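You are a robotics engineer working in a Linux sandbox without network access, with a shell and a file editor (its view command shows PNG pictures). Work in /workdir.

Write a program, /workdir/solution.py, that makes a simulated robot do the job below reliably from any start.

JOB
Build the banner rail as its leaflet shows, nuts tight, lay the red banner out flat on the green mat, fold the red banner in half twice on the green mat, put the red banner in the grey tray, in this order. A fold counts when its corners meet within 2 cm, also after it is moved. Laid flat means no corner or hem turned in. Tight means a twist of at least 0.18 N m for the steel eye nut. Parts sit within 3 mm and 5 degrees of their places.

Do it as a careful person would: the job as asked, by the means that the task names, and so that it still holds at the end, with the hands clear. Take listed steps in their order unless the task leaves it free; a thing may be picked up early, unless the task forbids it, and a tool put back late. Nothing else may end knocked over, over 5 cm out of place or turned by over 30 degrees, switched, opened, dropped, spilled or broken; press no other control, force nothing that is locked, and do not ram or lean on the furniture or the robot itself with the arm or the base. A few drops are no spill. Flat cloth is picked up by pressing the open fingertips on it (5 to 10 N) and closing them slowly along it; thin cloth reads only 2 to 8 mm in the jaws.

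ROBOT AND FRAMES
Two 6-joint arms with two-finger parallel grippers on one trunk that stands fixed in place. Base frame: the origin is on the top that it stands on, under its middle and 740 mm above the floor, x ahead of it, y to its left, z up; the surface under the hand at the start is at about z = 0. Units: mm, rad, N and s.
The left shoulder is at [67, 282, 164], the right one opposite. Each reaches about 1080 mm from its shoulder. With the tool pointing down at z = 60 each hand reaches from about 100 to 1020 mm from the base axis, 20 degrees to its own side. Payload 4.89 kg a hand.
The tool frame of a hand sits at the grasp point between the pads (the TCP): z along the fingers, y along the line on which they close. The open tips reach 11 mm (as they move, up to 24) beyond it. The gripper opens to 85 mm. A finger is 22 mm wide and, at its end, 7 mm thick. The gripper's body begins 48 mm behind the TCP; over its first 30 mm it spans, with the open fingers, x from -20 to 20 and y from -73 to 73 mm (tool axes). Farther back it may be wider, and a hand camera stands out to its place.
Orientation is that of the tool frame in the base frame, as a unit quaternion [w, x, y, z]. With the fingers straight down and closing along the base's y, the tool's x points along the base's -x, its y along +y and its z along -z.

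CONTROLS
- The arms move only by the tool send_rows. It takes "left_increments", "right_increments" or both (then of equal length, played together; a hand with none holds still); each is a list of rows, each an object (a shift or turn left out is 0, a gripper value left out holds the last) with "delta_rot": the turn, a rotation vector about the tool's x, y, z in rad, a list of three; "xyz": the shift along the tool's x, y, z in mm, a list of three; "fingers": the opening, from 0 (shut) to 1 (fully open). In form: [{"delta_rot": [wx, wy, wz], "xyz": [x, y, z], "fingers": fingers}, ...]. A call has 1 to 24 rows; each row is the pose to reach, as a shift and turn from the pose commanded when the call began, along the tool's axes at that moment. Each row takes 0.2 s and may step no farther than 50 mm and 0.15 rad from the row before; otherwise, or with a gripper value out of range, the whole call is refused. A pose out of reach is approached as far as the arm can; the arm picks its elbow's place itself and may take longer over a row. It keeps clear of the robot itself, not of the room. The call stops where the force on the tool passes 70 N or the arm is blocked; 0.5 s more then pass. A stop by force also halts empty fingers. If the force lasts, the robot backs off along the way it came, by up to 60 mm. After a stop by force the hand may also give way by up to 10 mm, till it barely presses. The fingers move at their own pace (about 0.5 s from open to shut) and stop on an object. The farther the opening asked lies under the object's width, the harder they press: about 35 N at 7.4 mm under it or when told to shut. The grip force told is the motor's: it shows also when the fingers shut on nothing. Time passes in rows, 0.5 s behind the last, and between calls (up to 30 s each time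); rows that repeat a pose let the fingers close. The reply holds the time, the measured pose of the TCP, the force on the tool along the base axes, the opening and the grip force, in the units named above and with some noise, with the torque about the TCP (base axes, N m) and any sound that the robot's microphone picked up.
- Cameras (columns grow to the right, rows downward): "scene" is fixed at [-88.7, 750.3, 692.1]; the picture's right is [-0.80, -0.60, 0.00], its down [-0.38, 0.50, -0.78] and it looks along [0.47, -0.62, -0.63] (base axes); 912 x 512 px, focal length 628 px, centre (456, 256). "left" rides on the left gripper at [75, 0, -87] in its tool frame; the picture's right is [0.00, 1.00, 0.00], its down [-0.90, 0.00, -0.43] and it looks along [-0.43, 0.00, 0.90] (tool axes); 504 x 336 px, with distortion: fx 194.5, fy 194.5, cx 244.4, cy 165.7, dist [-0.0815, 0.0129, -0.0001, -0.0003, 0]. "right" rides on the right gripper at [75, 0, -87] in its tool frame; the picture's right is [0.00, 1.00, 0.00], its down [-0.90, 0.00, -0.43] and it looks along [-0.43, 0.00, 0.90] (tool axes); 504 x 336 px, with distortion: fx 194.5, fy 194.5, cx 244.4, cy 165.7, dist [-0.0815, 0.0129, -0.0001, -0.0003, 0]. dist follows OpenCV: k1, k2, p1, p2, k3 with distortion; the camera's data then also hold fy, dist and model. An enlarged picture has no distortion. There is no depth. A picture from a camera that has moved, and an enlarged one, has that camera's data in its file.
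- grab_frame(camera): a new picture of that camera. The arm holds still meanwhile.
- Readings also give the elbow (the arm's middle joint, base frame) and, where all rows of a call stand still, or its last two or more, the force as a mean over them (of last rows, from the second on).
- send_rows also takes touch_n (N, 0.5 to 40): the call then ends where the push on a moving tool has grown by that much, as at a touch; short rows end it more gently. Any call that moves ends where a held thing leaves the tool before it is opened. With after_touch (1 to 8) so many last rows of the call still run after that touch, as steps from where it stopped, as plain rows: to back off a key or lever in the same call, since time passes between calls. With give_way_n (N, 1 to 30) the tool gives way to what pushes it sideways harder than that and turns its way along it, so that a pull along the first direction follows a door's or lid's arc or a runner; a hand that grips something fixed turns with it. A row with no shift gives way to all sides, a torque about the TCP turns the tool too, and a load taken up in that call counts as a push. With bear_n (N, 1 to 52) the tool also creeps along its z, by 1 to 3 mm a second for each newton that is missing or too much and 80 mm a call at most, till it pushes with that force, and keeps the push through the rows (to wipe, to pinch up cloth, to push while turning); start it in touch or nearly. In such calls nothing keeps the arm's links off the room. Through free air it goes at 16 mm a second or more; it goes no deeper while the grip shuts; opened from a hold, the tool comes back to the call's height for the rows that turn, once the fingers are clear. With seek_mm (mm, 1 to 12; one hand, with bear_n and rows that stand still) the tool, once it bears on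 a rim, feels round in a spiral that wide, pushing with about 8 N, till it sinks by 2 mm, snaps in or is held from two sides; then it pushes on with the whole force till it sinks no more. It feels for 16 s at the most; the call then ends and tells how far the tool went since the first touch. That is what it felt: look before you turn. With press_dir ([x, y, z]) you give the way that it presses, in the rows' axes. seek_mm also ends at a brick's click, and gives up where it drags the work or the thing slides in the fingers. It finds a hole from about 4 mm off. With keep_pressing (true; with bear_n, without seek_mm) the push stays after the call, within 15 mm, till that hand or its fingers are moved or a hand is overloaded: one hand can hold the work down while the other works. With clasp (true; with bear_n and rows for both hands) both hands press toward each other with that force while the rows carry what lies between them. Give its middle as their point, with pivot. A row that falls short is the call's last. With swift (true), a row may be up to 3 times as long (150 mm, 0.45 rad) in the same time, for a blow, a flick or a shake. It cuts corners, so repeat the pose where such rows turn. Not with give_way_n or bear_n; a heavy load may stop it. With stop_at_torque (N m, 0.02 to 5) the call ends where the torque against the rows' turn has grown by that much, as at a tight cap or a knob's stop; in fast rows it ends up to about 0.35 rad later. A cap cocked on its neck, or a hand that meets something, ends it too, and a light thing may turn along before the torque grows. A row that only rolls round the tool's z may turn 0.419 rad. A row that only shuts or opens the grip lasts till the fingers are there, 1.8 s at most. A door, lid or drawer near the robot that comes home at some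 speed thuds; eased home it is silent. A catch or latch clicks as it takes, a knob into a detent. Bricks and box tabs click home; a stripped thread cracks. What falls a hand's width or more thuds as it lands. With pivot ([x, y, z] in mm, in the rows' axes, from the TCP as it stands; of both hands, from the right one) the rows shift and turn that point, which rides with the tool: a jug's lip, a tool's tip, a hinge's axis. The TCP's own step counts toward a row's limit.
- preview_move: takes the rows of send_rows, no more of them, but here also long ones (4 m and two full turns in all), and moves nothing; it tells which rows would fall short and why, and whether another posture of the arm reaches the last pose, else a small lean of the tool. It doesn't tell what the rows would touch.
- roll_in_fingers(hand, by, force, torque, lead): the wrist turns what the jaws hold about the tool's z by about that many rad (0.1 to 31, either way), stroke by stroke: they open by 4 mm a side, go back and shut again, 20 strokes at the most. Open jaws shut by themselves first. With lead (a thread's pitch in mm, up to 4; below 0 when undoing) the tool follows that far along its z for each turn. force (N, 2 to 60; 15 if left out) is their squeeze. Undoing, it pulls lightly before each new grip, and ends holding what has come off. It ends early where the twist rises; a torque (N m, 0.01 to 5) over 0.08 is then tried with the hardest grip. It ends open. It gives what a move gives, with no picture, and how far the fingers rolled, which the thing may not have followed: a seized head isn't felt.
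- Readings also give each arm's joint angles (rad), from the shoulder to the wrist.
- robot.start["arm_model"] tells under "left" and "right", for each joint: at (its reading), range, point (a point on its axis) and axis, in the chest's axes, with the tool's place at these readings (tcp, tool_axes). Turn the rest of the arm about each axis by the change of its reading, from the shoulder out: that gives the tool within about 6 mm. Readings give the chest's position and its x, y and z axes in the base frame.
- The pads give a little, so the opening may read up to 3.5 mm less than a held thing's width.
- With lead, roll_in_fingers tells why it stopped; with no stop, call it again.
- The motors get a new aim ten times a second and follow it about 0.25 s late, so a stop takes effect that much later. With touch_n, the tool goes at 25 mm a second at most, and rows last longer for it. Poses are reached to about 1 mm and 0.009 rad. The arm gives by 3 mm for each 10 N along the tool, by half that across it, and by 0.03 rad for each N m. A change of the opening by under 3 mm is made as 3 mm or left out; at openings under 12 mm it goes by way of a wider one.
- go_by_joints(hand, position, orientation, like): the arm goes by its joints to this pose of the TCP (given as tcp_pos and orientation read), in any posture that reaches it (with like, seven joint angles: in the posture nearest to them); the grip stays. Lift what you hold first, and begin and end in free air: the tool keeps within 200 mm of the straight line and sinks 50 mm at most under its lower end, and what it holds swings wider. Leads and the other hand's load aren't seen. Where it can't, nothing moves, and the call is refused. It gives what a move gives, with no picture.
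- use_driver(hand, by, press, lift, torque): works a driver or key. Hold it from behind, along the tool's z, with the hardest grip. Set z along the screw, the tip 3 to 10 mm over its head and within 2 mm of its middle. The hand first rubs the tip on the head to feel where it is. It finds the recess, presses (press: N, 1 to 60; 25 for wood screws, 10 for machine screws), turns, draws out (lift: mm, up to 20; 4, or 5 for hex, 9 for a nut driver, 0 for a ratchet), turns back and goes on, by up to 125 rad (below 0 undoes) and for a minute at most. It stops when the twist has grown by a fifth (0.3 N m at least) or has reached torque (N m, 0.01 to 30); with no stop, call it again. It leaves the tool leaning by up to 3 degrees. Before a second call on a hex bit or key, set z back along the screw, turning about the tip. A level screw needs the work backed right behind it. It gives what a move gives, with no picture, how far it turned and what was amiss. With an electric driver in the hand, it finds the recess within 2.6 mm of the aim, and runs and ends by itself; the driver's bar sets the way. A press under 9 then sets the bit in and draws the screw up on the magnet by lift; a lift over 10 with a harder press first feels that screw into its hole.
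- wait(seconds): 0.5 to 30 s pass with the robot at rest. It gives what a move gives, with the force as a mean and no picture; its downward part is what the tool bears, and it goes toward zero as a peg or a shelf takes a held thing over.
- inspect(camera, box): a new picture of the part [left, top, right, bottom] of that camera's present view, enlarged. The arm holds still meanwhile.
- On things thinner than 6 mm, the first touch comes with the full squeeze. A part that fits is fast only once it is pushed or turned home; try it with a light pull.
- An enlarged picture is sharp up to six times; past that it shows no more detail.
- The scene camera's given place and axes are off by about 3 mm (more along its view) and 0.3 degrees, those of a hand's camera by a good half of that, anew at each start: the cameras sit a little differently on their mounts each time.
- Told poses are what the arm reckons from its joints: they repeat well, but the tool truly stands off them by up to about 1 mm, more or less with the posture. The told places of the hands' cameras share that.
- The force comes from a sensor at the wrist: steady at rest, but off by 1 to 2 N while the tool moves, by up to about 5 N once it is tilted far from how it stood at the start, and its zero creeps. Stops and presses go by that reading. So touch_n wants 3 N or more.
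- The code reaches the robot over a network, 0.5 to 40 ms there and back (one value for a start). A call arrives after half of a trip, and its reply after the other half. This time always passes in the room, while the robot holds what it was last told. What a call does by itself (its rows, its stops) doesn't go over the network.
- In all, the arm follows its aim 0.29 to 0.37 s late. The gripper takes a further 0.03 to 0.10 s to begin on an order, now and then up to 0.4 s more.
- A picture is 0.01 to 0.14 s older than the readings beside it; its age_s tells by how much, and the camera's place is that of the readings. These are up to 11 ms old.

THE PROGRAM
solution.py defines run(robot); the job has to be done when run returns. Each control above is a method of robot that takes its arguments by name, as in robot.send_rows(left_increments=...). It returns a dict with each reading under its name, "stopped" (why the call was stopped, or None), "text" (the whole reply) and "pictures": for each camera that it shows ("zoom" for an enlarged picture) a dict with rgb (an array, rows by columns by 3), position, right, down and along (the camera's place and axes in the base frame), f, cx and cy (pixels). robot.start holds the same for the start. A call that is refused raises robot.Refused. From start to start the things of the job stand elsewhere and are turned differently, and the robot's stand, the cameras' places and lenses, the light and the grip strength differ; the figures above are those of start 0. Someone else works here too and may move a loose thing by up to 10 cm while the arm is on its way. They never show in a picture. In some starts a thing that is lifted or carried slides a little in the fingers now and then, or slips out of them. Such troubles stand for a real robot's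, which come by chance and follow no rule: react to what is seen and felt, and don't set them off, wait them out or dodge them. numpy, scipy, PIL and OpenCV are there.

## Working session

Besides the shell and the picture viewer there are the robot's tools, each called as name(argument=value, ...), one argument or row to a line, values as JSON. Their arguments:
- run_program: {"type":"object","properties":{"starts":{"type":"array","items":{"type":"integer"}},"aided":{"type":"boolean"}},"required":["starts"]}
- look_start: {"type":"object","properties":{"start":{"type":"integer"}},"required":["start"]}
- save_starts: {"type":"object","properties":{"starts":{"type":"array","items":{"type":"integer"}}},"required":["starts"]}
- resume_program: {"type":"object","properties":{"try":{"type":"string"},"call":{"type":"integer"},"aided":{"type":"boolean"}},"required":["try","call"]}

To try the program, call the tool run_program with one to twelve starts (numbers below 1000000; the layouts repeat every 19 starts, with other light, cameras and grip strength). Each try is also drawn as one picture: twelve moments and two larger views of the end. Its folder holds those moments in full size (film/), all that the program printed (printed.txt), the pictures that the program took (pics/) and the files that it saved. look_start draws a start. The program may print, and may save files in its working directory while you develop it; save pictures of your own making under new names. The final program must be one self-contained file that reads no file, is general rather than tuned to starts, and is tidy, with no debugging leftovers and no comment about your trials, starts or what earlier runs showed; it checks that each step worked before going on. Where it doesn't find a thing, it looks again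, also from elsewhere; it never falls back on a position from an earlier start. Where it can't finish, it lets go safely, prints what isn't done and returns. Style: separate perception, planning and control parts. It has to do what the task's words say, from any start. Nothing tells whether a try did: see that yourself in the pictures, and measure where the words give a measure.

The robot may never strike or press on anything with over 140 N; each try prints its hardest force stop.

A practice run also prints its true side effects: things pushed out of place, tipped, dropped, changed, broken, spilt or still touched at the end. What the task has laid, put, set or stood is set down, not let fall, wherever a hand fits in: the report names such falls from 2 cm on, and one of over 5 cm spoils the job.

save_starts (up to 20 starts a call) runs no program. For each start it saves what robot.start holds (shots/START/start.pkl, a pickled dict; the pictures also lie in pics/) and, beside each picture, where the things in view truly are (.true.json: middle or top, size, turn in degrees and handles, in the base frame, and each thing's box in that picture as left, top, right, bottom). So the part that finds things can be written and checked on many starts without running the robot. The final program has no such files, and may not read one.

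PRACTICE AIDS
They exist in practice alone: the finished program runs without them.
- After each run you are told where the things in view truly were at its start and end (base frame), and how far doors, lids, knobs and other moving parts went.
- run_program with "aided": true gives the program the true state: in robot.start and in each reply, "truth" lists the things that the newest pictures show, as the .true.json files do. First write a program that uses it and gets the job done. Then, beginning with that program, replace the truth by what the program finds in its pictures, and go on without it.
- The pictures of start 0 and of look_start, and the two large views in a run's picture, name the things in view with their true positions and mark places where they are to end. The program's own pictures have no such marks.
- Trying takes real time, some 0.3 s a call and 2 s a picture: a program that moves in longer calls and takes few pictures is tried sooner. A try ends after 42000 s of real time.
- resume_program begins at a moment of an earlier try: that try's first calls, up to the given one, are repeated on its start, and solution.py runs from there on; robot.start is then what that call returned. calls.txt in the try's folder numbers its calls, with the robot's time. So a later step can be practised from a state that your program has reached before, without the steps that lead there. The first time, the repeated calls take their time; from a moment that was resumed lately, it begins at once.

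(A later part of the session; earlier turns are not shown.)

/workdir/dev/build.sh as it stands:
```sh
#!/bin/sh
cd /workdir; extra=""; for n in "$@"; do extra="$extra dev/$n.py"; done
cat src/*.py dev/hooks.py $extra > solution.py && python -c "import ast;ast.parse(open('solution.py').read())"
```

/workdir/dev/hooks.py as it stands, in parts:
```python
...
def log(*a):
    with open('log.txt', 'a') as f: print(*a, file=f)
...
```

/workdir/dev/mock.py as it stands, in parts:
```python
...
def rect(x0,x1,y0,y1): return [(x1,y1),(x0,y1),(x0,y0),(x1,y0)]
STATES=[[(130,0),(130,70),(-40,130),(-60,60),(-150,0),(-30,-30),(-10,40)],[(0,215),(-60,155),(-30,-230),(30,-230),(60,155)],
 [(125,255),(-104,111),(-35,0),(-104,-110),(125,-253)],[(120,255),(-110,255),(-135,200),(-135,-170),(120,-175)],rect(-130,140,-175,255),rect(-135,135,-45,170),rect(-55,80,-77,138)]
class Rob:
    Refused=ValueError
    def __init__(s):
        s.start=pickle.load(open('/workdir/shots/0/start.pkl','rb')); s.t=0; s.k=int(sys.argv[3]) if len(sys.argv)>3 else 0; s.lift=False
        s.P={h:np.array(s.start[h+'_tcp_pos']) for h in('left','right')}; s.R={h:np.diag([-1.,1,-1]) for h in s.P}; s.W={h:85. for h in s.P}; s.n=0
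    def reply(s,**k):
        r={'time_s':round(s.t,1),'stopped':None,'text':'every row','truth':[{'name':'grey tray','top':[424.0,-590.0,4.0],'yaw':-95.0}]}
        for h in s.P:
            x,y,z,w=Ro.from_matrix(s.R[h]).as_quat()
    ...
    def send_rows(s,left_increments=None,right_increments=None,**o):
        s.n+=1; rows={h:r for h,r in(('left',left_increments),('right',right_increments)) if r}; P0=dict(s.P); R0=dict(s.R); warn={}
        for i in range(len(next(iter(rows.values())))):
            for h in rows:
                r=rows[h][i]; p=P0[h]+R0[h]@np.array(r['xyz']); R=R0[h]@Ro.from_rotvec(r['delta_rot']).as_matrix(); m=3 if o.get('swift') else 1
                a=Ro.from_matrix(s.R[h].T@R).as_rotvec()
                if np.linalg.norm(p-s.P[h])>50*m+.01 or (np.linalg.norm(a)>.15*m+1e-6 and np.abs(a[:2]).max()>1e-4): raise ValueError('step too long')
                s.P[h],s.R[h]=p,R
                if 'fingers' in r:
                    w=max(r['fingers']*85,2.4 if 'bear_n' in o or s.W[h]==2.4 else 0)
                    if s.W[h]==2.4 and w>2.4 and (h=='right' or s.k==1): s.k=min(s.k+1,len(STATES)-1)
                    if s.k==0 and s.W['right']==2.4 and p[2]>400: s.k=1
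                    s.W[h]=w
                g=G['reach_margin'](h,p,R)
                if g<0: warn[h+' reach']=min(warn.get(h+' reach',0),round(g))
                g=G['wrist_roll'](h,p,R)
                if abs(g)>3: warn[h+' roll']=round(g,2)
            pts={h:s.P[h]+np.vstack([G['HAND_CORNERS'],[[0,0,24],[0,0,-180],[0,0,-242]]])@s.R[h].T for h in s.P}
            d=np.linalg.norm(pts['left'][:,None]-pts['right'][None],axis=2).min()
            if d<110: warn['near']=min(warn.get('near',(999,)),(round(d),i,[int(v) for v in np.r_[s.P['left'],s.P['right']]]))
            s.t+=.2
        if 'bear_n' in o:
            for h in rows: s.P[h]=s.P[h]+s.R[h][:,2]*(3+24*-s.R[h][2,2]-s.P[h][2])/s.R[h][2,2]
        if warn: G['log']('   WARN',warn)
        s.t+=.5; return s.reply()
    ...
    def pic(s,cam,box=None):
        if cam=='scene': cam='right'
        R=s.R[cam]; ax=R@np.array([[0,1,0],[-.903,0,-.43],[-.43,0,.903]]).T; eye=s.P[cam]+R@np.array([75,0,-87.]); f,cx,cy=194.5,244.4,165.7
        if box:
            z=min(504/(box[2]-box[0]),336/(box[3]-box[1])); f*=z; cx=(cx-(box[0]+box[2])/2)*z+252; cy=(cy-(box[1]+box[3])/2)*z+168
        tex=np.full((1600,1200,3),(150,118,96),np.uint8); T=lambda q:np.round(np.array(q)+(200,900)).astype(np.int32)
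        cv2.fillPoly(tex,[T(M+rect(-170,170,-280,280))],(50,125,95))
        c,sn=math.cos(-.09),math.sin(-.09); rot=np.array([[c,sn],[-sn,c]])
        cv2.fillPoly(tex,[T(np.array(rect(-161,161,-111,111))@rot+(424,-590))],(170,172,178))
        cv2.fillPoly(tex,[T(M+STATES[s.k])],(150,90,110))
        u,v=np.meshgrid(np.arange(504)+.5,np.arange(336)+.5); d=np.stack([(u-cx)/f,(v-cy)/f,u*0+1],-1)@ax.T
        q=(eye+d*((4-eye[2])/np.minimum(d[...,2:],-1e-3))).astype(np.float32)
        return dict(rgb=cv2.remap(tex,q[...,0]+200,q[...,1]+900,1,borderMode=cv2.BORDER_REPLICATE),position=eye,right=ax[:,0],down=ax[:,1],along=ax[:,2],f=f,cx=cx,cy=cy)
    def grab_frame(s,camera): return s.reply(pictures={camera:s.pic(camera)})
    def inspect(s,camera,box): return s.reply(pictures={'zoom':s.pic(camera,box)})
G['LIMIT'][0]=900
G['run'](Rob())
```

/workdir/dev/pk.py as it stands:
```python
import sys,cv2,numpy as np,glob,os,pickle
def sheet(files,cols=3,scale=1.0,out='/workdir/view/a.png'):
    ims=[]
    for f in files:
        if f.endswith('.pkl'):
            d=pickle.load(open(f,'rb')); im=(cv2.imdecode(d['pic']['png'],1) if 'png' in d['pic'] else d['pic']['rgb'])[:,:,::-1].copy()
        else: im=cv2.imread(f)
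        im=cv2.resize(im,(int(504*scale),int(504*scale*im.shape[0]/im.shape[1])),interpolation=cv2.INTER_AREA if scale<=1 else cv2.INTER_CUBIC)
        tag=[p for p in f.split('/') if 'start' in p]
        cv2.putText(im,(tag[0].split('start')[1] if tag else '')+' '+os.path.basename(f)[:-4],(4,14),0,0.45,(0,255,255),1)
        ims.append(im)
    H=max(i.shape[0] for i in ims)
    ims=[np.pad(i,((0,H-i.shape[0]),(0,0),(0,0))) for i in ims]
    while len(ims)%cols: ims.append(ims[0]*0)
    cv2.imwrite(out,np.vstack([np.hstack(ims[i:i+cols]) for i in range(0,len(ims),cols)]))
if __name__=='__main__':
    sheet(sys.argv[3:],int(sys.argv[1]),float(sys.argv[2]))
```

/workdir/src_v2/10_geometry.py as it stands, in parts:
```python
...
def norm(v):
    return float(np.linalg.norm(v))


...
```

```bash
cd /workdir && python - <<'EOF'
s=open('dev/mock.py').read()
a=s.index('STATES=['); b=s.index('class Rob')
s=s[:a]+'''def eared(x0,x1,y0,y1,k,e):
    r=rect(x0,x1,y0,y1); c,p,n=map(np.array,(r[k],r[k-1],r[(k+1)%4])); u=lambda v:v/np.linalg.norm(v)
    return r[:k]+[tuple(c+u(p-c)*e),tuple(c+u(n-c)*e)]+r[k+1:]
EAR=int(os.environ.get('EAR',0))
STATES=[[(130,0),(130,70),(-40,130),(-60,60),(-150,0),(-30,-30),(-10,40)],[(0,215),(-60,155),(-30,-230),(30,-230),(60,155)],
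 [(125,255),(-104,111),(-35,0),(-104,-110),(125,-253)],eared(-120,155,-175,259,EAR,25),rect(-110,140,-175,259),rect(-130,145,-175,259),rect(-135,140,-45,173),rect(-5,132,-119,100),
 [tuple(np.array(p)+(424,-590)-M) for p in rect(-109,110,-60,77)]]
'''+s[b:]
s=s.replace("2.4","3.4")
s=s.replace("        if warn: G","        if o.get('bear_n')==8: s.slides=getattr(s,'slides',0)+len(rows); s.k+=s.slides%2==0\n        if warn: G")
open('dev/mock.py','w').write(s)
EOF
for m in "372 -100" "372 -150" "322 -150" "372 -50"; do echo "== $m"; python dev/mock.py $m; grep -E "= [A-Z]{3}|WARN|Error|PRINT|DONE|Failed|Mishap|File" /tmp/mock/log.txt | head -40 | cut -c1-150 | tr '\n' '|'; echo; done
```

```text
== 372 -100
   = VAR40/56,20|   = STEP survey area 0.17|   = COR|   = OPP|   = NONXT|   = STEP survey area 0.32|   = COR|   = OPP|   = NXT0|   = STEP survey area 1.00|   = SCR|   = STEP survey area 0.91|   = STR|   = STEP survey area 1.00|   = FLAT|   WARN {'near': (78, 1, [496, 146, 159, 295, 39, 158])}|   = STEP survey area 0.50|   = FOLD2|   = STEP survey area 0.25|   = STOW|  File "sol", line 2402, in run|  File "sol", line 2470, in go|  File "sol", line 2273, in do|  File "sol", line 2287, in step|  File "sol", line 2438, in _w|  File "sol", line 2224, in stow|  File "sol", line 2219, in find_tray|Failed: the grey tray was not found|
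== 372 -150
   = VAR40/56,20|   = STEP survey area 0.17|   = COR|   = OPP|   = NONXT|   = STEP survey area 0.32|   = COR|   = OPP|   = NXT0|   = STEP survey area 1.00|   = SCR|   = STEP survey area 0.91|   = STR|   = STEP survey area 1.00|   = FLAT|   WARN {'near': (72, 1, [495, 95, 160, 298, -9, 158])}|   = STEP survey area 0.50|   = FOLD2|   = STEP survey area 0.25|   = STOW|   WARN {'near': (88, 4, [402, 288, 279, 520, 100, 340])}|  File "sol", line 2402, in run|  File "sol", line 2470, in go|  File "sol", line 2273, in do|  File "sol", line 2287, in step|  File "sol", line 2438, in _w|  File "sol", line 2224, in stow|  File "sol", line 2219, in find_tray|Failed: the grey tray was not found|
== 322 -150
   = VAR40/56,20|   = STEP survey area 0.17|   = COR|   = OPP|   = NONXT|   = STEP survey area 0.32|   = COR|   = OPP|   = NXT0|   = STEP survey area 1.00|   = SCR|   = STEP survey area 0.91|   = STR|   = STEP survey area 1.00|   = FLAT|   WARN {'near': (67, 1, [445, 95, 160, 251, -7, 158])}|   = STEP survey area 0.50|   = FOLD2|   WARN {'near': (109, 2, [279, -68, 47, 289, -246, 51])}|   = STEP survey area 0.25|   = STOW|  File "sol", line 2402, in run|  File "sol", line 2470, in go|  File "sol", line 2273, in do|  File "sol", line 2287, in step|  File "sol", line 2438, in _w|  File "sol", line 2224, in stow|  File "sol", line 2219, in find_tray|Failed: the grey tray was not found|
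== 372 -50
   = VAR40/56,20|   = STEP survey area 0.17|   = COR|   = OPP|   = NONXT|   = STEP survey area 0.32|   = COR|   = OPP|   = NXT0|   = STEP survey area 1.00|   = SCR|   = STEP survey area 0.91|   = STR|   = STEP survey area 1.00|   = FLAT|   WARN {'near': (82, 1, [496, 196, 159, 291, 89, 158])}|   = STEP survey area 0.50|   = FOLD2|   = STEP survey area 0.25|   = STOW|  File "sol", line 2402, in run|  File "sol", line 2470, in go|  File "sol", line 2273, in do|  File "sol", line 2287, in step|  File "sol", line 2438, in _w|  File "sol", line 2224, in stow|  File "sol", line 2219, in find_tray|Failed: the grey tray was not found|
```

```bash
cd /workdir && cat src/20_vision.py | sed -n 1,232p; python dev/mock.py 322 -150; cat /tmp/mock/log.txt | tail -60 | cut -c1-200
```

```text
# ======================================================================================
# Perception: cameras, top views and outline fitting
# ======================================================================================

FINGER_LINE = 0.13
TABLE_WARMTH, WARMTH_SPAN = 0.43, 0.48


def hue(rgb):
    """About 0 for grey and for the table, below -0.5 for the mat, above 0.3 for the banner."""
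    logs = np.log(rgb.astype(np.float32) + 4)
    return logs[..., 0] + logs[..., 2] - 2 * logs[..., 1]


def warmth(rgb):
    logs = np.log(rgb.astype(np.float32) + 4)
    return logs[..., 0] - logs[..., 2]


def lightness(rgb):
    return np.log(rgb.astype(np.float32).mean(-1) + 4)


def disc(radius):
    size = 2 * max(1, int(round(radius))) + 1
    return cv2.getStructuringElement(cv2.MORPH_ELLIPSE, (size, size))


def morph(mask, operation, radius):
    return cv2.morphologyEx(mask.astype(np.uint8), operation, disc(radius)) > 0


def largest(mask):
    labels, count = ndimage.label(mask)
    return labels == 1 + np.bincount(labels.ravel(), minlength=2)[1:].argmax() if count else mask


def hull(mask):
    filled = np.zeros(mask.shape, np.uint8)
    if mask.any():
        cv2.fillConvexPoly(filled, cv2.convexHull(np.argwhere(mask)[:, ::-1].astype(np.int32)), 1)
    return filled > 0


class View:
    """A picture with its camera; mount corrects the told camera pose (shift, turn; camera axes)."""

    def __init__(self, picture, mount=np.zeros(6)):
        self.picture = picture
        self.rgb = np.asarray(picture["rgb"])[:, :, :3]
        told = np.array([picture["right"], picture["down"], picture["along"]], float).T
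        self.eye = np.array(picture["position"], float) + told @ mount[:3]
        self.axes = told @ turn(mount[3:])
        self.focal = vec(picture["f"], picture.get("fy", picture["f"]))
        self.centre = vec(picture["cx"], picture["cy"]) - 0.5
        self.radial = np.array(picture.get("dist", [0, 0]), float)[:2]
        self.tensors = {}

    def project(self, points):
        local = (np.asarray(points, float) - self.eye) @ self.axes
        xy = local[..., :2] / np.maximum(local[..., 2:], 1.0)
        r2 = np.minimum((xy ** 2).sum(-1, keepdims=True), 9.0)
        return xy * (1 + self.radial[0] * r2 + self.radial[1] * r2 ** 2) * self.focal + self.centre

    def scale(self, point):
        """Pixels to a millimetre at this point."""
        return self.focal[0] / max(1.0, (np.asarray(point, float) - self.eye) @ self.axes[:, 2])

    def shows(self, pixels, past_fingers=False):
        """Which pixels lie in the picture, and as a rule above the hand's own fingers."""
        height, width = self.rgb.shape[:2]
        bottom = height - 1 if past_fingers else min(height - 1, self.centre[1] + FINGER_LINE * self.focal[1])
        return (pixels[..., 0] >= 1) & (pixels[..., 0] <= width - 2) & (pixels[..., 1] >= 1) & (pixels[..., 1] <= bottom - 1)

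    def edge_strength(self, pixels, normals, blur):
        """How clearly (0 to 1) the picture has an edge across the normals at these pixels."""
        blur = round(blur, 1)
        if blur not in self.tensors:
            image = np.log(self.rgb.astype(np.float32) + 25.0)
            gx, gy = (ndimage.gaussian_filter(image, (blur, blur, 0), order=order) * (2.5 * blur)
                      for order in ((0, 1, 0), (1, 0, 0)))
            self.tensors[blur] = [(a * b).mean(2) for a, b in ((gx, gx), (gx, gy), (gy, gy))]
        where = [pixels[..., 1], pixels[..., 0]]
        xx, xy, yy = (ndimage.map_coordinates(t, where, order=1) for t in self.tensors[blur])
        nx, ny = normals[..., 0], normals[..., 1]
        over = np.maximum(xx * nx * nx + 2 * xy * nx * ny + yy * ny * ny, 0)
        strength = np.maximum(np.sqrt(over) - np.sqrt(np.maximum(xx + yy - over, 0)), 0)
        return strength / (strength + 0.15)


class Plan:
    """A picture laid out on a level plane; columns run along angle, rows across it."""

    def __init__(self, view, centre, half, z, pitch, angle=0.0):
        self.view, self.z, self.pitch = view, z, pitch
        self.basis = np.array([direction(angle), across(direction(angle))])
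        count = np.round(np.ones(2) * half / pitch).astype(int)
        self.origin = np.asarray(centre[:2], float) - (count * pitch) @ self.basis
        self.xy = self.point(np.stack(np.meshgrid(*(np.arange(2 * n + 1) for n in count)), -1))
        pixels = view.project(np.dstack([self.xy, np.full(self.xy.shape[:2], z)])).astype(np.float32)
        shrink = pitch * view.scale(at_height(centre, z))
        source = cv2.GaussianBlur(view.rgb, (0, 0), 0.4 * shrink) if shrink > 1.5 else view.rgb
        self.rgb = cv2.remap(source, pixels[..., 0], pixels[..., 1], cv2.INTER_LINEAR,
                             borderMode=cv2.BORDER_REPLICATE)
        self.seen = view.shows(pixels)

    def colours(self):
        """Hue, greyness (0 on the table, 1 on grey things) and lightness over that of the table."""
        rgb = cv2.GaussianBlur(self.rgb, (0, 0), 0.7)
        hues, warm, light = hue(rgb), warmth(rgb), lightness(rgb)
        table = self.seen & (np.abs(hues) < 0.2) & (np.abs(warm - TABLE_WARMTH) < 0.2)
        if table.sum() < 200:
            return hues, (TABLE_WARMTH - warm) / WARMTH_SPAN, light - np.median(light)
        return (hues - np.median(hues[table]), (np.median(warm[table]) - warm) / WARMTH_SPAN,
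                light - np.median(light[table]))

    def point(self, pixels):
        return self.origin + (np.asarray(pixels, float) * self.pitch) @ self.basis

    def pixel(self, points):
        return (np.asarray(points, float)[..., :2] - self.origin) @ self.basis.T / self.pitch

    def cast(self, points):
        """The pixels at which points above or below the plane appear."""
        rays = np.asarray(points, float) - self.view.eye
        ground = self.view.eye + rays * (self.z - self.view.eye[2]) / rays[..., 2:]
        return np.round(self.pixel(ground)).astype(np.int32)


def arc(centre, u, v, angles):
    """Points and tangents of a circle spanned by the radii u and v."""
    c, s = np.cos(angles)[:, None], np.sin(angles)[:, None]
    return np.hstack([centre + c * u + s * v, (c * v - s * u) / norm(u)])


def line(a, b, gap=1.0):
    shares = np.linspace(0.05, 0.95, max(2, int(norm(b - a) / gap)))[:, None]
    return np.hstack([a + shares * (b - a), np.tile(unit(b - a), (len(shares), 1))])


def circle(centre, axis, radius, gap=1.0):
    u = unit(np.cross(axis, vec(0.3, 0.9, 0.1))) * radius
    return arc(centre, u, np.cross(axis, u), np.linspace(0, 2 * math.pi, int(6.3 * radius / gap), endpoint=False))


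def cylinder(eye, foot, top, radius, bore=0.0, gap=1.0):
    """The visible edges of a cylinder, as points with tangents."""
    near, far = (top, foot) if (eye - top) @ (top - foot) > (eye - foot) @ (foot - top) else (foot, top)
    axis = unit(near - far)
    side = unit(np.cross(axis, eye - near)) * radius
    front = np.cross(side, axis)
    half = np.linspace(-1.5, 1.5, int(3 * radius / gap))
    slant = norm(np.cross(axis, unit(eye - near)))
    edges = [circle(near, axis, radius, gap), arc(far, front, side, half)]
    edges += [line(far + s, near + s, gap / max(slant, 0.05)) for s in (side, -side)]
    if bore and slant < 0.97:
        edges.append(circle(near, axis, bore, gap))
    return np.vstack(edges)


def outline_score(view, edges, blur, shifts=np.zeros((1, 2))):
    """The mean edge strength along the edges, for each level shift of them."""
    middle = edges[:, :3].mean(0)
    pixels = view.project(edges[:, :3])
    run = view.project(edges[:, :3] + 0.2 * edges[:, 3:]) - pixels
    normals = run[:, ::-1] * (1, -1) / np.maximum(np.linalg.norm(run, axis=1, keepdims=True), 1e-6)
    moves = view.project(middle + np.pad(shifts, ((0, 0), (0, 1)))) - view.project(middle)
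    blur = max(0.9, blur * view.scale(middle))
    return view.edge_strength(pixels + moves[:, None], normals, blur).mean(1)


class Sighting:
    """Where a thing was seen: its place on the table, its heading and how well the outline fitted."""

    def __init__(self, xy, angle, score=1.0, kind="", floor=0.0):
        self.xy, self.angle, self.score, self.kind, self.floor = np.asarray(xy, float), angle, score, kind, floor


def fit_outline(view, shape, xy, reach, angles=(0.0,), blur=0.8):
    """Searches round xy, and over the angles, for the pose at which shape(eye, xy, angle) fits best."""
    ticks = np.arange(-reach, reach + 0.01, 1.3 * blur)
    shifts = np.stack(np.meshgrid(ticks, ticks), -1).reshape(-1, 2)
    leads = []
    for angle in angles:
        scores = outline_score(view, shape(view.eye, xy, angle)[::2], blur, shifts)
        leads.append((scores.max(), *(xy + shifts[scores.argmax()]), angle))
    free = 3 if len(angles) > 1 else 2
    best = None
    for lead in sorted(leads, reverse=True)[:3]:
        pose = np.array(lead[1:])
        for width in (blur, 0.25):
            def misfit(change):
                x, y, angle = pose + np.pad(change, (0, 3 - free))
                return -outline_score(view, shape(view.eye, vec(x, y), angle), width)[0]
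            steps = np.vstack([np.zeros(free), np.diag(vec(1, 1, 0.07)[:free] * width)])
            found = optimize.minimize(misfit, steps[0], method="Nelder-Mead",
                                      options={"initial_simplex": steps, "xatol": 0.02, "fatol": 1e-3, "maxfev": 70})
            pose[:free] += found.x
        if best is None or -found.fun > best.score:
            best = Sighting(pose[:2], pose[2], -found.fun)
    return best


def peak(scores):
    """The column and row of the highest score, to a fraction of a pixel."""
    row, column = np.unravel_index(scores[1:-1, 1:-1].argmax(), np.array(scores.shape) - 2)
    place = []
    for first, (a, b, c) in ((column, scores[row + 1, column:column + 3]), (row, scores[row:row + 3, column + 1])):
        place.append(first + 1 + np.clip((a - c) / (2 * min(a - 2 * b + c, -1e-9)), -1, 1))
    return np.array(place)


def calibrate_mount(pictures, spot):
    """The camera mount error that makes pictures of one patterned spot agree, and their disagreement."""
    def pattern(view, half):
        grey = np.log(Plan(view, spot, half, spot[2], 0.2).rgb.astype(np.float32).sum(2) + 30)
        return cv2.GaussianBlur(grey, (0, 0), 1.5) - cv2.GaussianBlur(grey, (0, 0), 6)

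    def misfit(values):
        mount, point = values[:6], at_height(values[6:], spot[2])
        views = [View(picture, mount) for picture in pictures]
        errors = [(view.project(point) - pixel) / view.scale(point) / 0.15 for view, pixel in zip(views, pixels)]
        return np.r_[np.ravel(errors), mount[:3] / 2.0, mount[3:] / 0.003]

    told = [View(picture) for picture in pictures]
    template, pixels = pattern(told[0], 15), []
    for view in told:
        shift = peak(cv2.matchTemplate(pattern(view, 24), template, cv2.TM_CCOEFF_NORMED)) * 0.2 - 9
        pixels.append(view.project(spot + at_height(shift, 0)))
    found = optimize.least_squares(misfit, np.r_[np.zeros(6), spot[:2]], x_scale=[1, 1, 1, 0.003, 0.003, 0.003, 1, 1])
    return found.x[:6], 0.15 * np.abs(found.fun[:-6]).max()
   = slide l(238.0,82.5)+(-32.0,0.5) r(238.0,-298.9)+(-32.0,-0.1)
83 115.4 come_down<slide  l(238.0,82.5,106.0) F(0.0,0.0,0.0) T0.00 j0.00 w30.0 r(285.6,-298.9,94.4) F(0.0,0.0,0.0) T0.00 j0.00 w30.0 
84   pic 018_expect_unmoved
85 116.5 come_down<slide  l(238.0,82.5,32.0) F(0.0,0.0,0.0) T0.00 j0.00 w30.0 r(254.4,-298.9,34.5) F(0.0,0.0,0.0) T0.00 j0.00 w30.0 
86 118.6 press<slide bear_n=8 l(206.0,83.0,27.0) F(0.0,0.0,0.0) T0.00 j0.00 w30.0 r(217.1,-299.0,24.3) F(0.0,0.0,0.0) T0.00 j0.00 w30.0 
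87 119.5 rise<slide  l(206.0,83.0,67.0) F(0.0,0.0,0.0) T0.00 j0.00 w30.0 r(217.1,-299.0,64.3) F(0.0,0.0,0.0) T0.00 j0.00 w30.0 
88 121.4 look_over<survey  l(353.0,289.0,280.0) F(0.0,0.0,0.0) T0.00 j0.00 w44.0 r(303.0,-151.0,370.0) F(0.0,0.0,0.0) T0.00 j0.00 w44.0 
89   pic 019_survey
   = STEP survey area 1.00
   = sheet sides (433.0,273.0,433.5,273.0) gaps (1.6,1.5,1.5,2.1) dents (0.0,0.0,0.0,1.1) skew 0 (465.5,108.5) (192.5,108.5) (192.5,-325.0) (465.5,-324.5)
   = FLAT
   = pinch [l (451.5,-108.0) in-90 yaw0.00] [r (206.5,-108.2) in90 yaw0.00]
90 123.3 come_down<pinch  l(461.5,-108.0,103.0) F(0.0,0.0,0.0) T0.00 j0.00 w50.0 r(196.5,-108.2,103.0) F(0.0,0.0,0.0) T0.00 j0.00 w50.0 
91   pic 020_expect_unmoved
92 124.4 come_down<pinch  l(454.3,-108.0,30.5) F(0.0,0.0,0.0) T0.00 j0.00 w50.0 r(203.7,-108.2,30.5) F(0.0,0.0,0.0) T0.00 j0.00 w50.0 
93 126.7 press<pinch bear_n=7 l(453.9,-108.0,26.9) F(0.0,0.0,0.0) T0.00 j0.00 w3.4 r(204.1,-108.2,26.9) F(0.0,0.0,0.0) T0.00 j0.00 w3.4 
94 127.6 rise<pinch  l(453.9,-108.0,51.9) F(0.0,0.0,0.0) T0.00 j0.00 w3.4 r(204.1,-108.2,51.9) F(0.0,0.0,0.0) T0.00 j0.00 w3.4 
95 132.9 carry<drape  l(452.9,22.5,31.7) F(0.0,0.0,0.0) T0.00 j0.00 w3.4 r(203.1,22.5,31.7) F(0.0,0.0,0.0) T0.00 j0.00 w3.4 
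96 134.4 draw_off<drape  l(452.9,57.5,97.7) F(0.0,0.0,0.0) T0.00 j0.00 w18.0 r(203.1,57.5,97.7) F(0.0,0.0,0.0) T0.00 j0.00 w18.0 
   WARN {'near': (67, 1, [445, 95, 160, 251, -7, 158])}
97 136.3 look_over<survey  l(353.0,289.0,280.0) F(0.0,0.0,0.0) T0.00 j0.00 w44.0 r(268.3,-338.9,253.3) F(0.0,0.0,0.0) T0.00 j0.00 w44.0 
98 137.6 look_over<survey  l(353.0,289.0,280.0) F(0.0,0.0,0.0) T0.00 j0.00 w44.0 r(303.0,-151.0,370.0) F(0.0,0.0,0.0) T0.00 j0.00 w44.0 
99   pic 021_survey
   = STEP survey area 0.50
   = sheet sides (216.9,273.0,217.7,273.0) gaps (2.2,1.7,2.1,1.7) dents (0.0,1.2,0.0,0.0) skew 0 (461.0,22.4) (188.0,23.2) (188.0,-194.5) (461.0,-194.5)
   = FOLD2
   = pinch [l (324.5,2.8) in0 yaw-1.57] [r (324.5,-172.5) in-180 yaw1.57]
100 139.5 come_down<pinch  l(324.5,23.0,103.0) F(0.0,0.0,0.0) T0.00 j0.00 w40.0 r(324.5,-192.8,103.0) F(0.0,0.0,0.0) T0.00 j0.00 w40.0 
101   pic 022_expect_unmoved
102 140.6 come_down<pinch  l(324.5,9.6,36.8) F(0.0,0.0,0.0) T0.00 j0.00 w40.0 r(324.5,-179.3,36.8) F(0.0,0.0,0.0) T0.00 j0.00 w40.0 
103 143.3 press<pinch bear_n=7 l(324.5,7.5,26.5) F(0.0,0.0,0.0) T0.00 j0.00 w3.4 r(324.5,-177.3,26.5) F(0.0,0.0,0.0) T0.00 j0.00 w3.4 
104 144.2 rise<pinch  l(324.5,7.5,51.5) F(0.0,0.0,0.0) T0.00 j0.00 w3.4 r(324.5,-177.3,51.5) F(0.0,0.0,0.0) T0.00 j0.00 w3.4 
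105 149.1 carry<drape  l(314.7,-68.6,31.4) F(0.0,0.0,0.0) T0.00 j0.00 w3.4 r(323.2,-248.0,35.5) F(0.0,0.0,0.0) T0.00 j0.00 w3.4 
   WARN {'near': (109, 2, [279, -68, 47, 289, -246, 51])}
106 150.6 draw_off<drape  l(279.7,-68.6,97.4) F(0.0,0.0,0.0) T0.00 j0.00 w18.0 r(289.7,-246.1,101.6) F(0.0,0.0,0.0) T0.00 j0.00 w18.0 
107 152.7 look_over<survey  l(353.0,289.0,280.0) F(0.0,0.0,0.0) T0.00 j0.00 w44.0 r(268.3,-338.9,253.3) F(0.0,0.0,0.0) T0.00 j0.00 w44.0 
108 154.0 look_over<survey  l(353.0,289.0,280.0) F(0.0,0.0,0.0) T0.00 j0.00 w44.0 r(303.0,-151.0,370.0) F(0.0,0.0,0.0) T0.00 j0.00 w44.0 
109   pic 023_survey
   = STEP survey area 0.25
   = sheet sides (217.5,135.0,217.5,135.0) gaps (1.7,1.7,1.6,1.7) dents (0.0,0.0,0.0,1.0) skew 0 (452.0,-50.5) (317.0,-50.5) (317.0,-268.0) (452.0,-268.0)
   = STOW
110 155.9 look_over<find_tray  l(353.0,289.0,280.0) F(0.0,0.0,0.0) T0.00 j0.00 w44.0 r(442.3,-585.5,340.0) F(0.0,0.0,0.0) T0.00 j0.00 w44.0 
111   pic 024_find_tray
112 156.8 look_over<find_tray  l(353.0,289.0,280.0) F(0.0,0.0,0.0) T0.00 j0.00 w44.0 r(440.0,-480.0,340.0) F(0.0,0.0,0.0) T0.00 j0.00 w44.0 
113   pic 025_find_tray
114 158.5 look_over<find_tray  l(353.0,289.0,280.0) F(0.0,0.0,0.0) T0.00 j0.00 w44.0 r(290.0,-100.0,340.0) F(0.0,0.0,0.0) T0.00 j0.00 w44.0 
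115   pic 026_find_tray
116 160.0 look_over<find_tray  l(353.0,289.0,280.0) F(0.0,0.0,0.0) T0.00 j0.00 w44.0 r(520.0,100.0,340.0) F(0.0,0.0,0.0) T0.00 j0.00 w44.0 
117   pic 027_find_tray
Traceback (most recent call last):
  File "sol", line 2402, in run
  File "sol", line 2470, in go
  File "sol", line 2273, in do
  File "sol", line 2287, in step
  File "sol", line 2438, in _w
  File "sol", line 2224, in stow
  File "sol", line 2219, in find_tray
Failed: the grey tray was not found

real 2.0411016941070557
```

```bash
cd /workdir && grep "^mat" /tmp/mock/log.txt; cat dev/lib.py | head -50; cat dev/tt2.py; python dev/pk.py 2 1 /tmp/mock/003_go.pkl /tmp/mock/024_find_tray.pkl
```

```text
mat [box (323.0,-151.0) 90.0 (560.0,340.0)] tray [box (402.3,-585.5) -6.0 (322.0,222.0)]
import glob,pickle,sys,os,time,json
src=''.join(open(f).read() for f in sorted(glob.glob('/workdir/src/*.py')))
exec(compile(src,'src','exec'),globals())
def load(f):
    d=pickle.load(open(f,'rb'))
    if 'png' in d['pic']: d['pic']['rgb']=cv2.imdecode(d['pic']['png'],1)
    tr=d.get('truth') or []; d['truth']=tr['things'] if isinstance(tr,dict) else tr; return d
def tru(d,name): return [t for t in d['truth'] if name in t['name']]
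def draw(view,edges,im=None,col=(0,255,0)):
    im=cv2.resize(view.rgb[:,:,::-1],None,fx=2,fy=2,interpolation=cv2.INTER_CUBIC) if im is None else im
    for p in view.project(edges[:,:3]): cv2.circle(im,tuple(int(round(v*2+0.5)) for v in p),1,col,-1)
    return im
def crop(view,im,P,half,size=260):
    c=view.project(P)*2; w=half*view.scale(P)*2
    return cv2.warpAffine(im,np.array([[size/2/w,0,size/2-c[0]*size/2/w],[0,size/2/w,size/2-c[1]*size/2/w]]),(size,size))
def label(im,t):
    for k,l in enumerate(t.split('\n')): cv2.putText(im,l,(3,13+14*k),0,0.42,(0,255,255),1)
    return im
def sheet(ims,cols,out='/workdir/view/a.png'):
    H=max(i.shape[0] for i in ims); W=max(i.shape[1] for i in ims)
    ims=[np.pad(i,((0,H-i.shape[0]),(0,W-i.shape[1]),(0,0))) for i in ims]
    while len(ims)%cols: ims.append(ims[0]*0)
    cv2.imwrite(out,np.vstack([np.hstack(ims[i:i+cols]) for i in range(0,len(ims),cols)]))
np.set_printoptions(precision=2,suppress=True,linewidth=160)
def alltruth(R):
    T={}
    for f in sorted(glob.glob(R+'/*.pkl')):
        for t in load(f)['truth']: T[(t['name'],tuple(t.get('centre',t.get('top'))))]=t
    return {'truth':list(T.values())}
def rail_of(d): return np.array([t for t in d['truth'] if t['name']=='banner rail'][0]['centre'])
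def view_of(d): return View(d['pic'],d['mount'] if d.get('mount') is not None else np.zeros(6))
exec(open('/workdir/dev/lib.py').read())
fs=sorted(glob.glob('/workdir/runs/02[23]_start*/*to_tray.pkl'))+sorted(glob.glob('/workdir/runs/02[23]_start*/003_go.pkl'))
for f in fs:
    d=load(f)
    if d['hand']=='scene' or not tru(d,'tray'): continue
    t=tru(d,'tray')[0]; c=np.array(t['top'][:2]); t0=time.time(); g=Box((400,-500),0,TRAY_SIZE); out=[]
    for half in (vec(260,200),30):
        g=g and find_tray(view_of(d),g,half)
        out.append('None' if g is None else '%s %.1f'%(np.round(g.xy-c),math.degrees(g.angle)-t['yaw']-90))
    print(f[14:],c,*out,'%.2fs'%(time.time()-t0))
```

View /workdir/view/a.png

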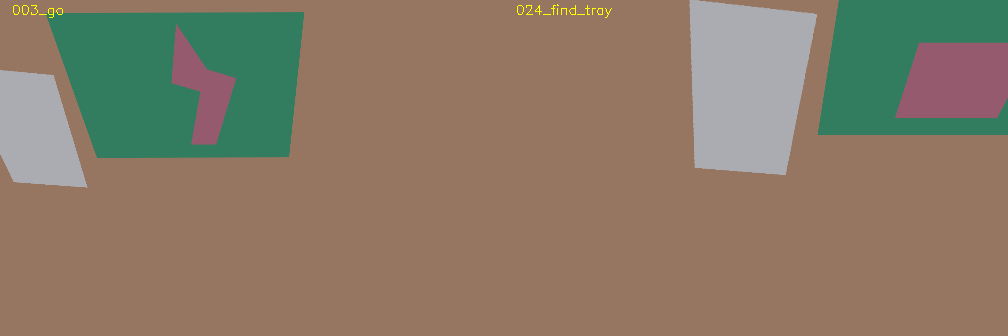

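```bash
cd /workdir && python - <<'EOF'
s=open('dev/mock.py').read()
s=s.replace("""        return dict(rgb=cv2.remap(tex,q[...,0]+200,q[...,1]+900,1,borderMode=cv2.BORDER_REPLICATE),""","""        rgb=cv2.remap(tex,q[...,0]+200,q[...,1]+900,1,borderMode=cv2.BORDER_REPLICATE)
        q=((eye+d*((36-eye[2])/np.minimum(d[...,2:],-1e-3)))[...,:2]-(424,-590))@rot.T
        rgb[(np.abs(q)<(161,111)).all(-1)&(np.abs(rgb.astype(int)-(150,90,110)).sum(-1)>20)]=(170,172,178)
        return dict(rgb=rgb,""")
open('dev/mock.py','w').write(s)
EOF
cat > dev/mk.sh <<'EOF'
#!/bin/sh
cd /workdir; for m in "372 -100" "372 -150" "322 -150" "372 -50"; do echo "== $m"; python dev/mock.py $m $1; grep -E "= [A-Z]{3}|WARN|Error|PRINT|DONE|Failed|Mishap|File" /tmp/mock/log.txt | head -40 | cut -c1-150 | sed 's/STEP survey area//; s/   = //' | tr '\n' '|'; echo; done
EOF
chmod +x dev/mk.sh; dev/mk.sh; tail -22 /tmp/mock/log.txt | cut -c1-200
```

```text
== 372 -100
VAR40/56,20| 0.17|COR|OPP|NONXT| 0.32|COR|OPP|NXT0| 1.00|SCR| 0.91|STR| 1.00|FLAT|   WARN {'near': (78, 1, [496, 146, 159, 295, 39, 158])}| 0.50|FOLD2| 0.25|STOW|END/S-1|DONE|
== 372 -150
VAR40/56,20| 0.17|COR|OPP|NONXT| 0.32|COR|OPP|NXT0| 1.00|SCR| 0.91|STR| 1.00|FLAT|   WARN {'near': (72, 1, [495, 95, 160, 298, -9, 158])}| 0.50|FOLD2| 0.25|STOW|END/S-1|DONE|
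== 322 -150
VAR40/56,20| 0.17|COR|OPP|NONXT| 0.32|COR|OPP|NXT0| 1.00|SCR| 0.91|STR| 1.00|FLAT|   WARN {'near': (67, 1, [445, 95, 160, 251, -7, 158])}| 0.50|FOLD2|   WARN {'near': (109, 2, [279, -68, 47, 289, -246, 51])}| 0.25|STOW|END/S-1|DONE|
== 372 -50
VAR40/56,20| 0.17|COR|OPP|NONXT| 0.32|COR|OPP|NXT0| 1.00|SCR| 0.91|STR| 1.00|FLAT|   WARN {'near': (82, 1, [496, 196, 159, 291, 89, 158])}| 0.50|FOLD2| 0.25|STOW|END/S-1|DONE|
109   pic 023_survey
   = STEP survey area 0.25
   = sheet sides (217.5,135.0,217.5,135.0) gaps (1.7,1.7,1.6,1.7) dents (0.0,0.0,0.0,1.0) skew 0 (502.0,49.5) (367.0,49.5) (367.0,-168.0) (502.0,-168.0)
   = STOW
110 155.7 look_over<find_tray  l(403.0,389.0,280.0) F(0.0,0.0,0.0) T0.00 j0.00 w44.0 r(462.7,-581.4,340.0) F(0.0,0.0,0.0) T0.00 j0.00 w44.0 
111   pic 024_find_tray
   = pinch [r (372.0,-59.3) in-0 yaw-1.57]
112 157.8 come_down<pinch  l(403.0,389.0,280.0) F(0.0,0.0,0.0) T0.00 j0.00 w56.0 r(372.0,-59.3,102.4) F(0.0,0.0,0.0) T0.00 j0.00 w56.0 
113   pic 025_expect_unmoved
114 158.9 come_down<pinch  r(372.0,-59.3,36.4) F(0.0,0.0,0.0) T0.00 j0.00 w56.0 
115 162.2 press<pinch bear_n=7 r(420.0,-59.3,27.0) F(0.0,0.0,0.0) T0.00 j0.00 w3.4 
116 163.1 rise<pinch  r(420.0,-59.3,52.0) F(0.0,0.0,0.0) T0.00 j0.00 w3.4 
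117 166.4 carry<stow  r(440.3,-424.4,86.0) F(0.0,0.0,0.0) T0.00 j0.00 w3.4 
118   pic 026_stow
119 169.3 carry<stow  r(418.7,-631.7,40.0) F(0.0,0.0,0.0) T0.00 j0.00 w3.4 
120 170.8 draw_off<stow  r(416.6,-651.6,108.0) F(0.0,0.0,0.0) T0.00 j0.00 w18.0 
121 172.1 look_over<survey  l(403.0,389.0,280.0) F(0.0,0.0,0.0) T0.00 j0.00 w44.0 r(473.4,-586.9,300.0) F(0.0,0.0,0.0) T0.00 j0.00 w44.0 
122   pic 027_survey
   = END/S-1
   = sheet sides (214.5,134.1,214.5,133.9) gaps (2.5,2.0,1.7,1.6) dents (1.2,0.0,1.6,0.0) skew 1 (531.5,-648.4) (531.5,-514.3) (317.0,-515.1) (317.0,-649.0)
DONE
real 2.3051979541778564
```

```bash
cd /workdir; dev/build.sh f2 v1
```

```text
(no output)
```

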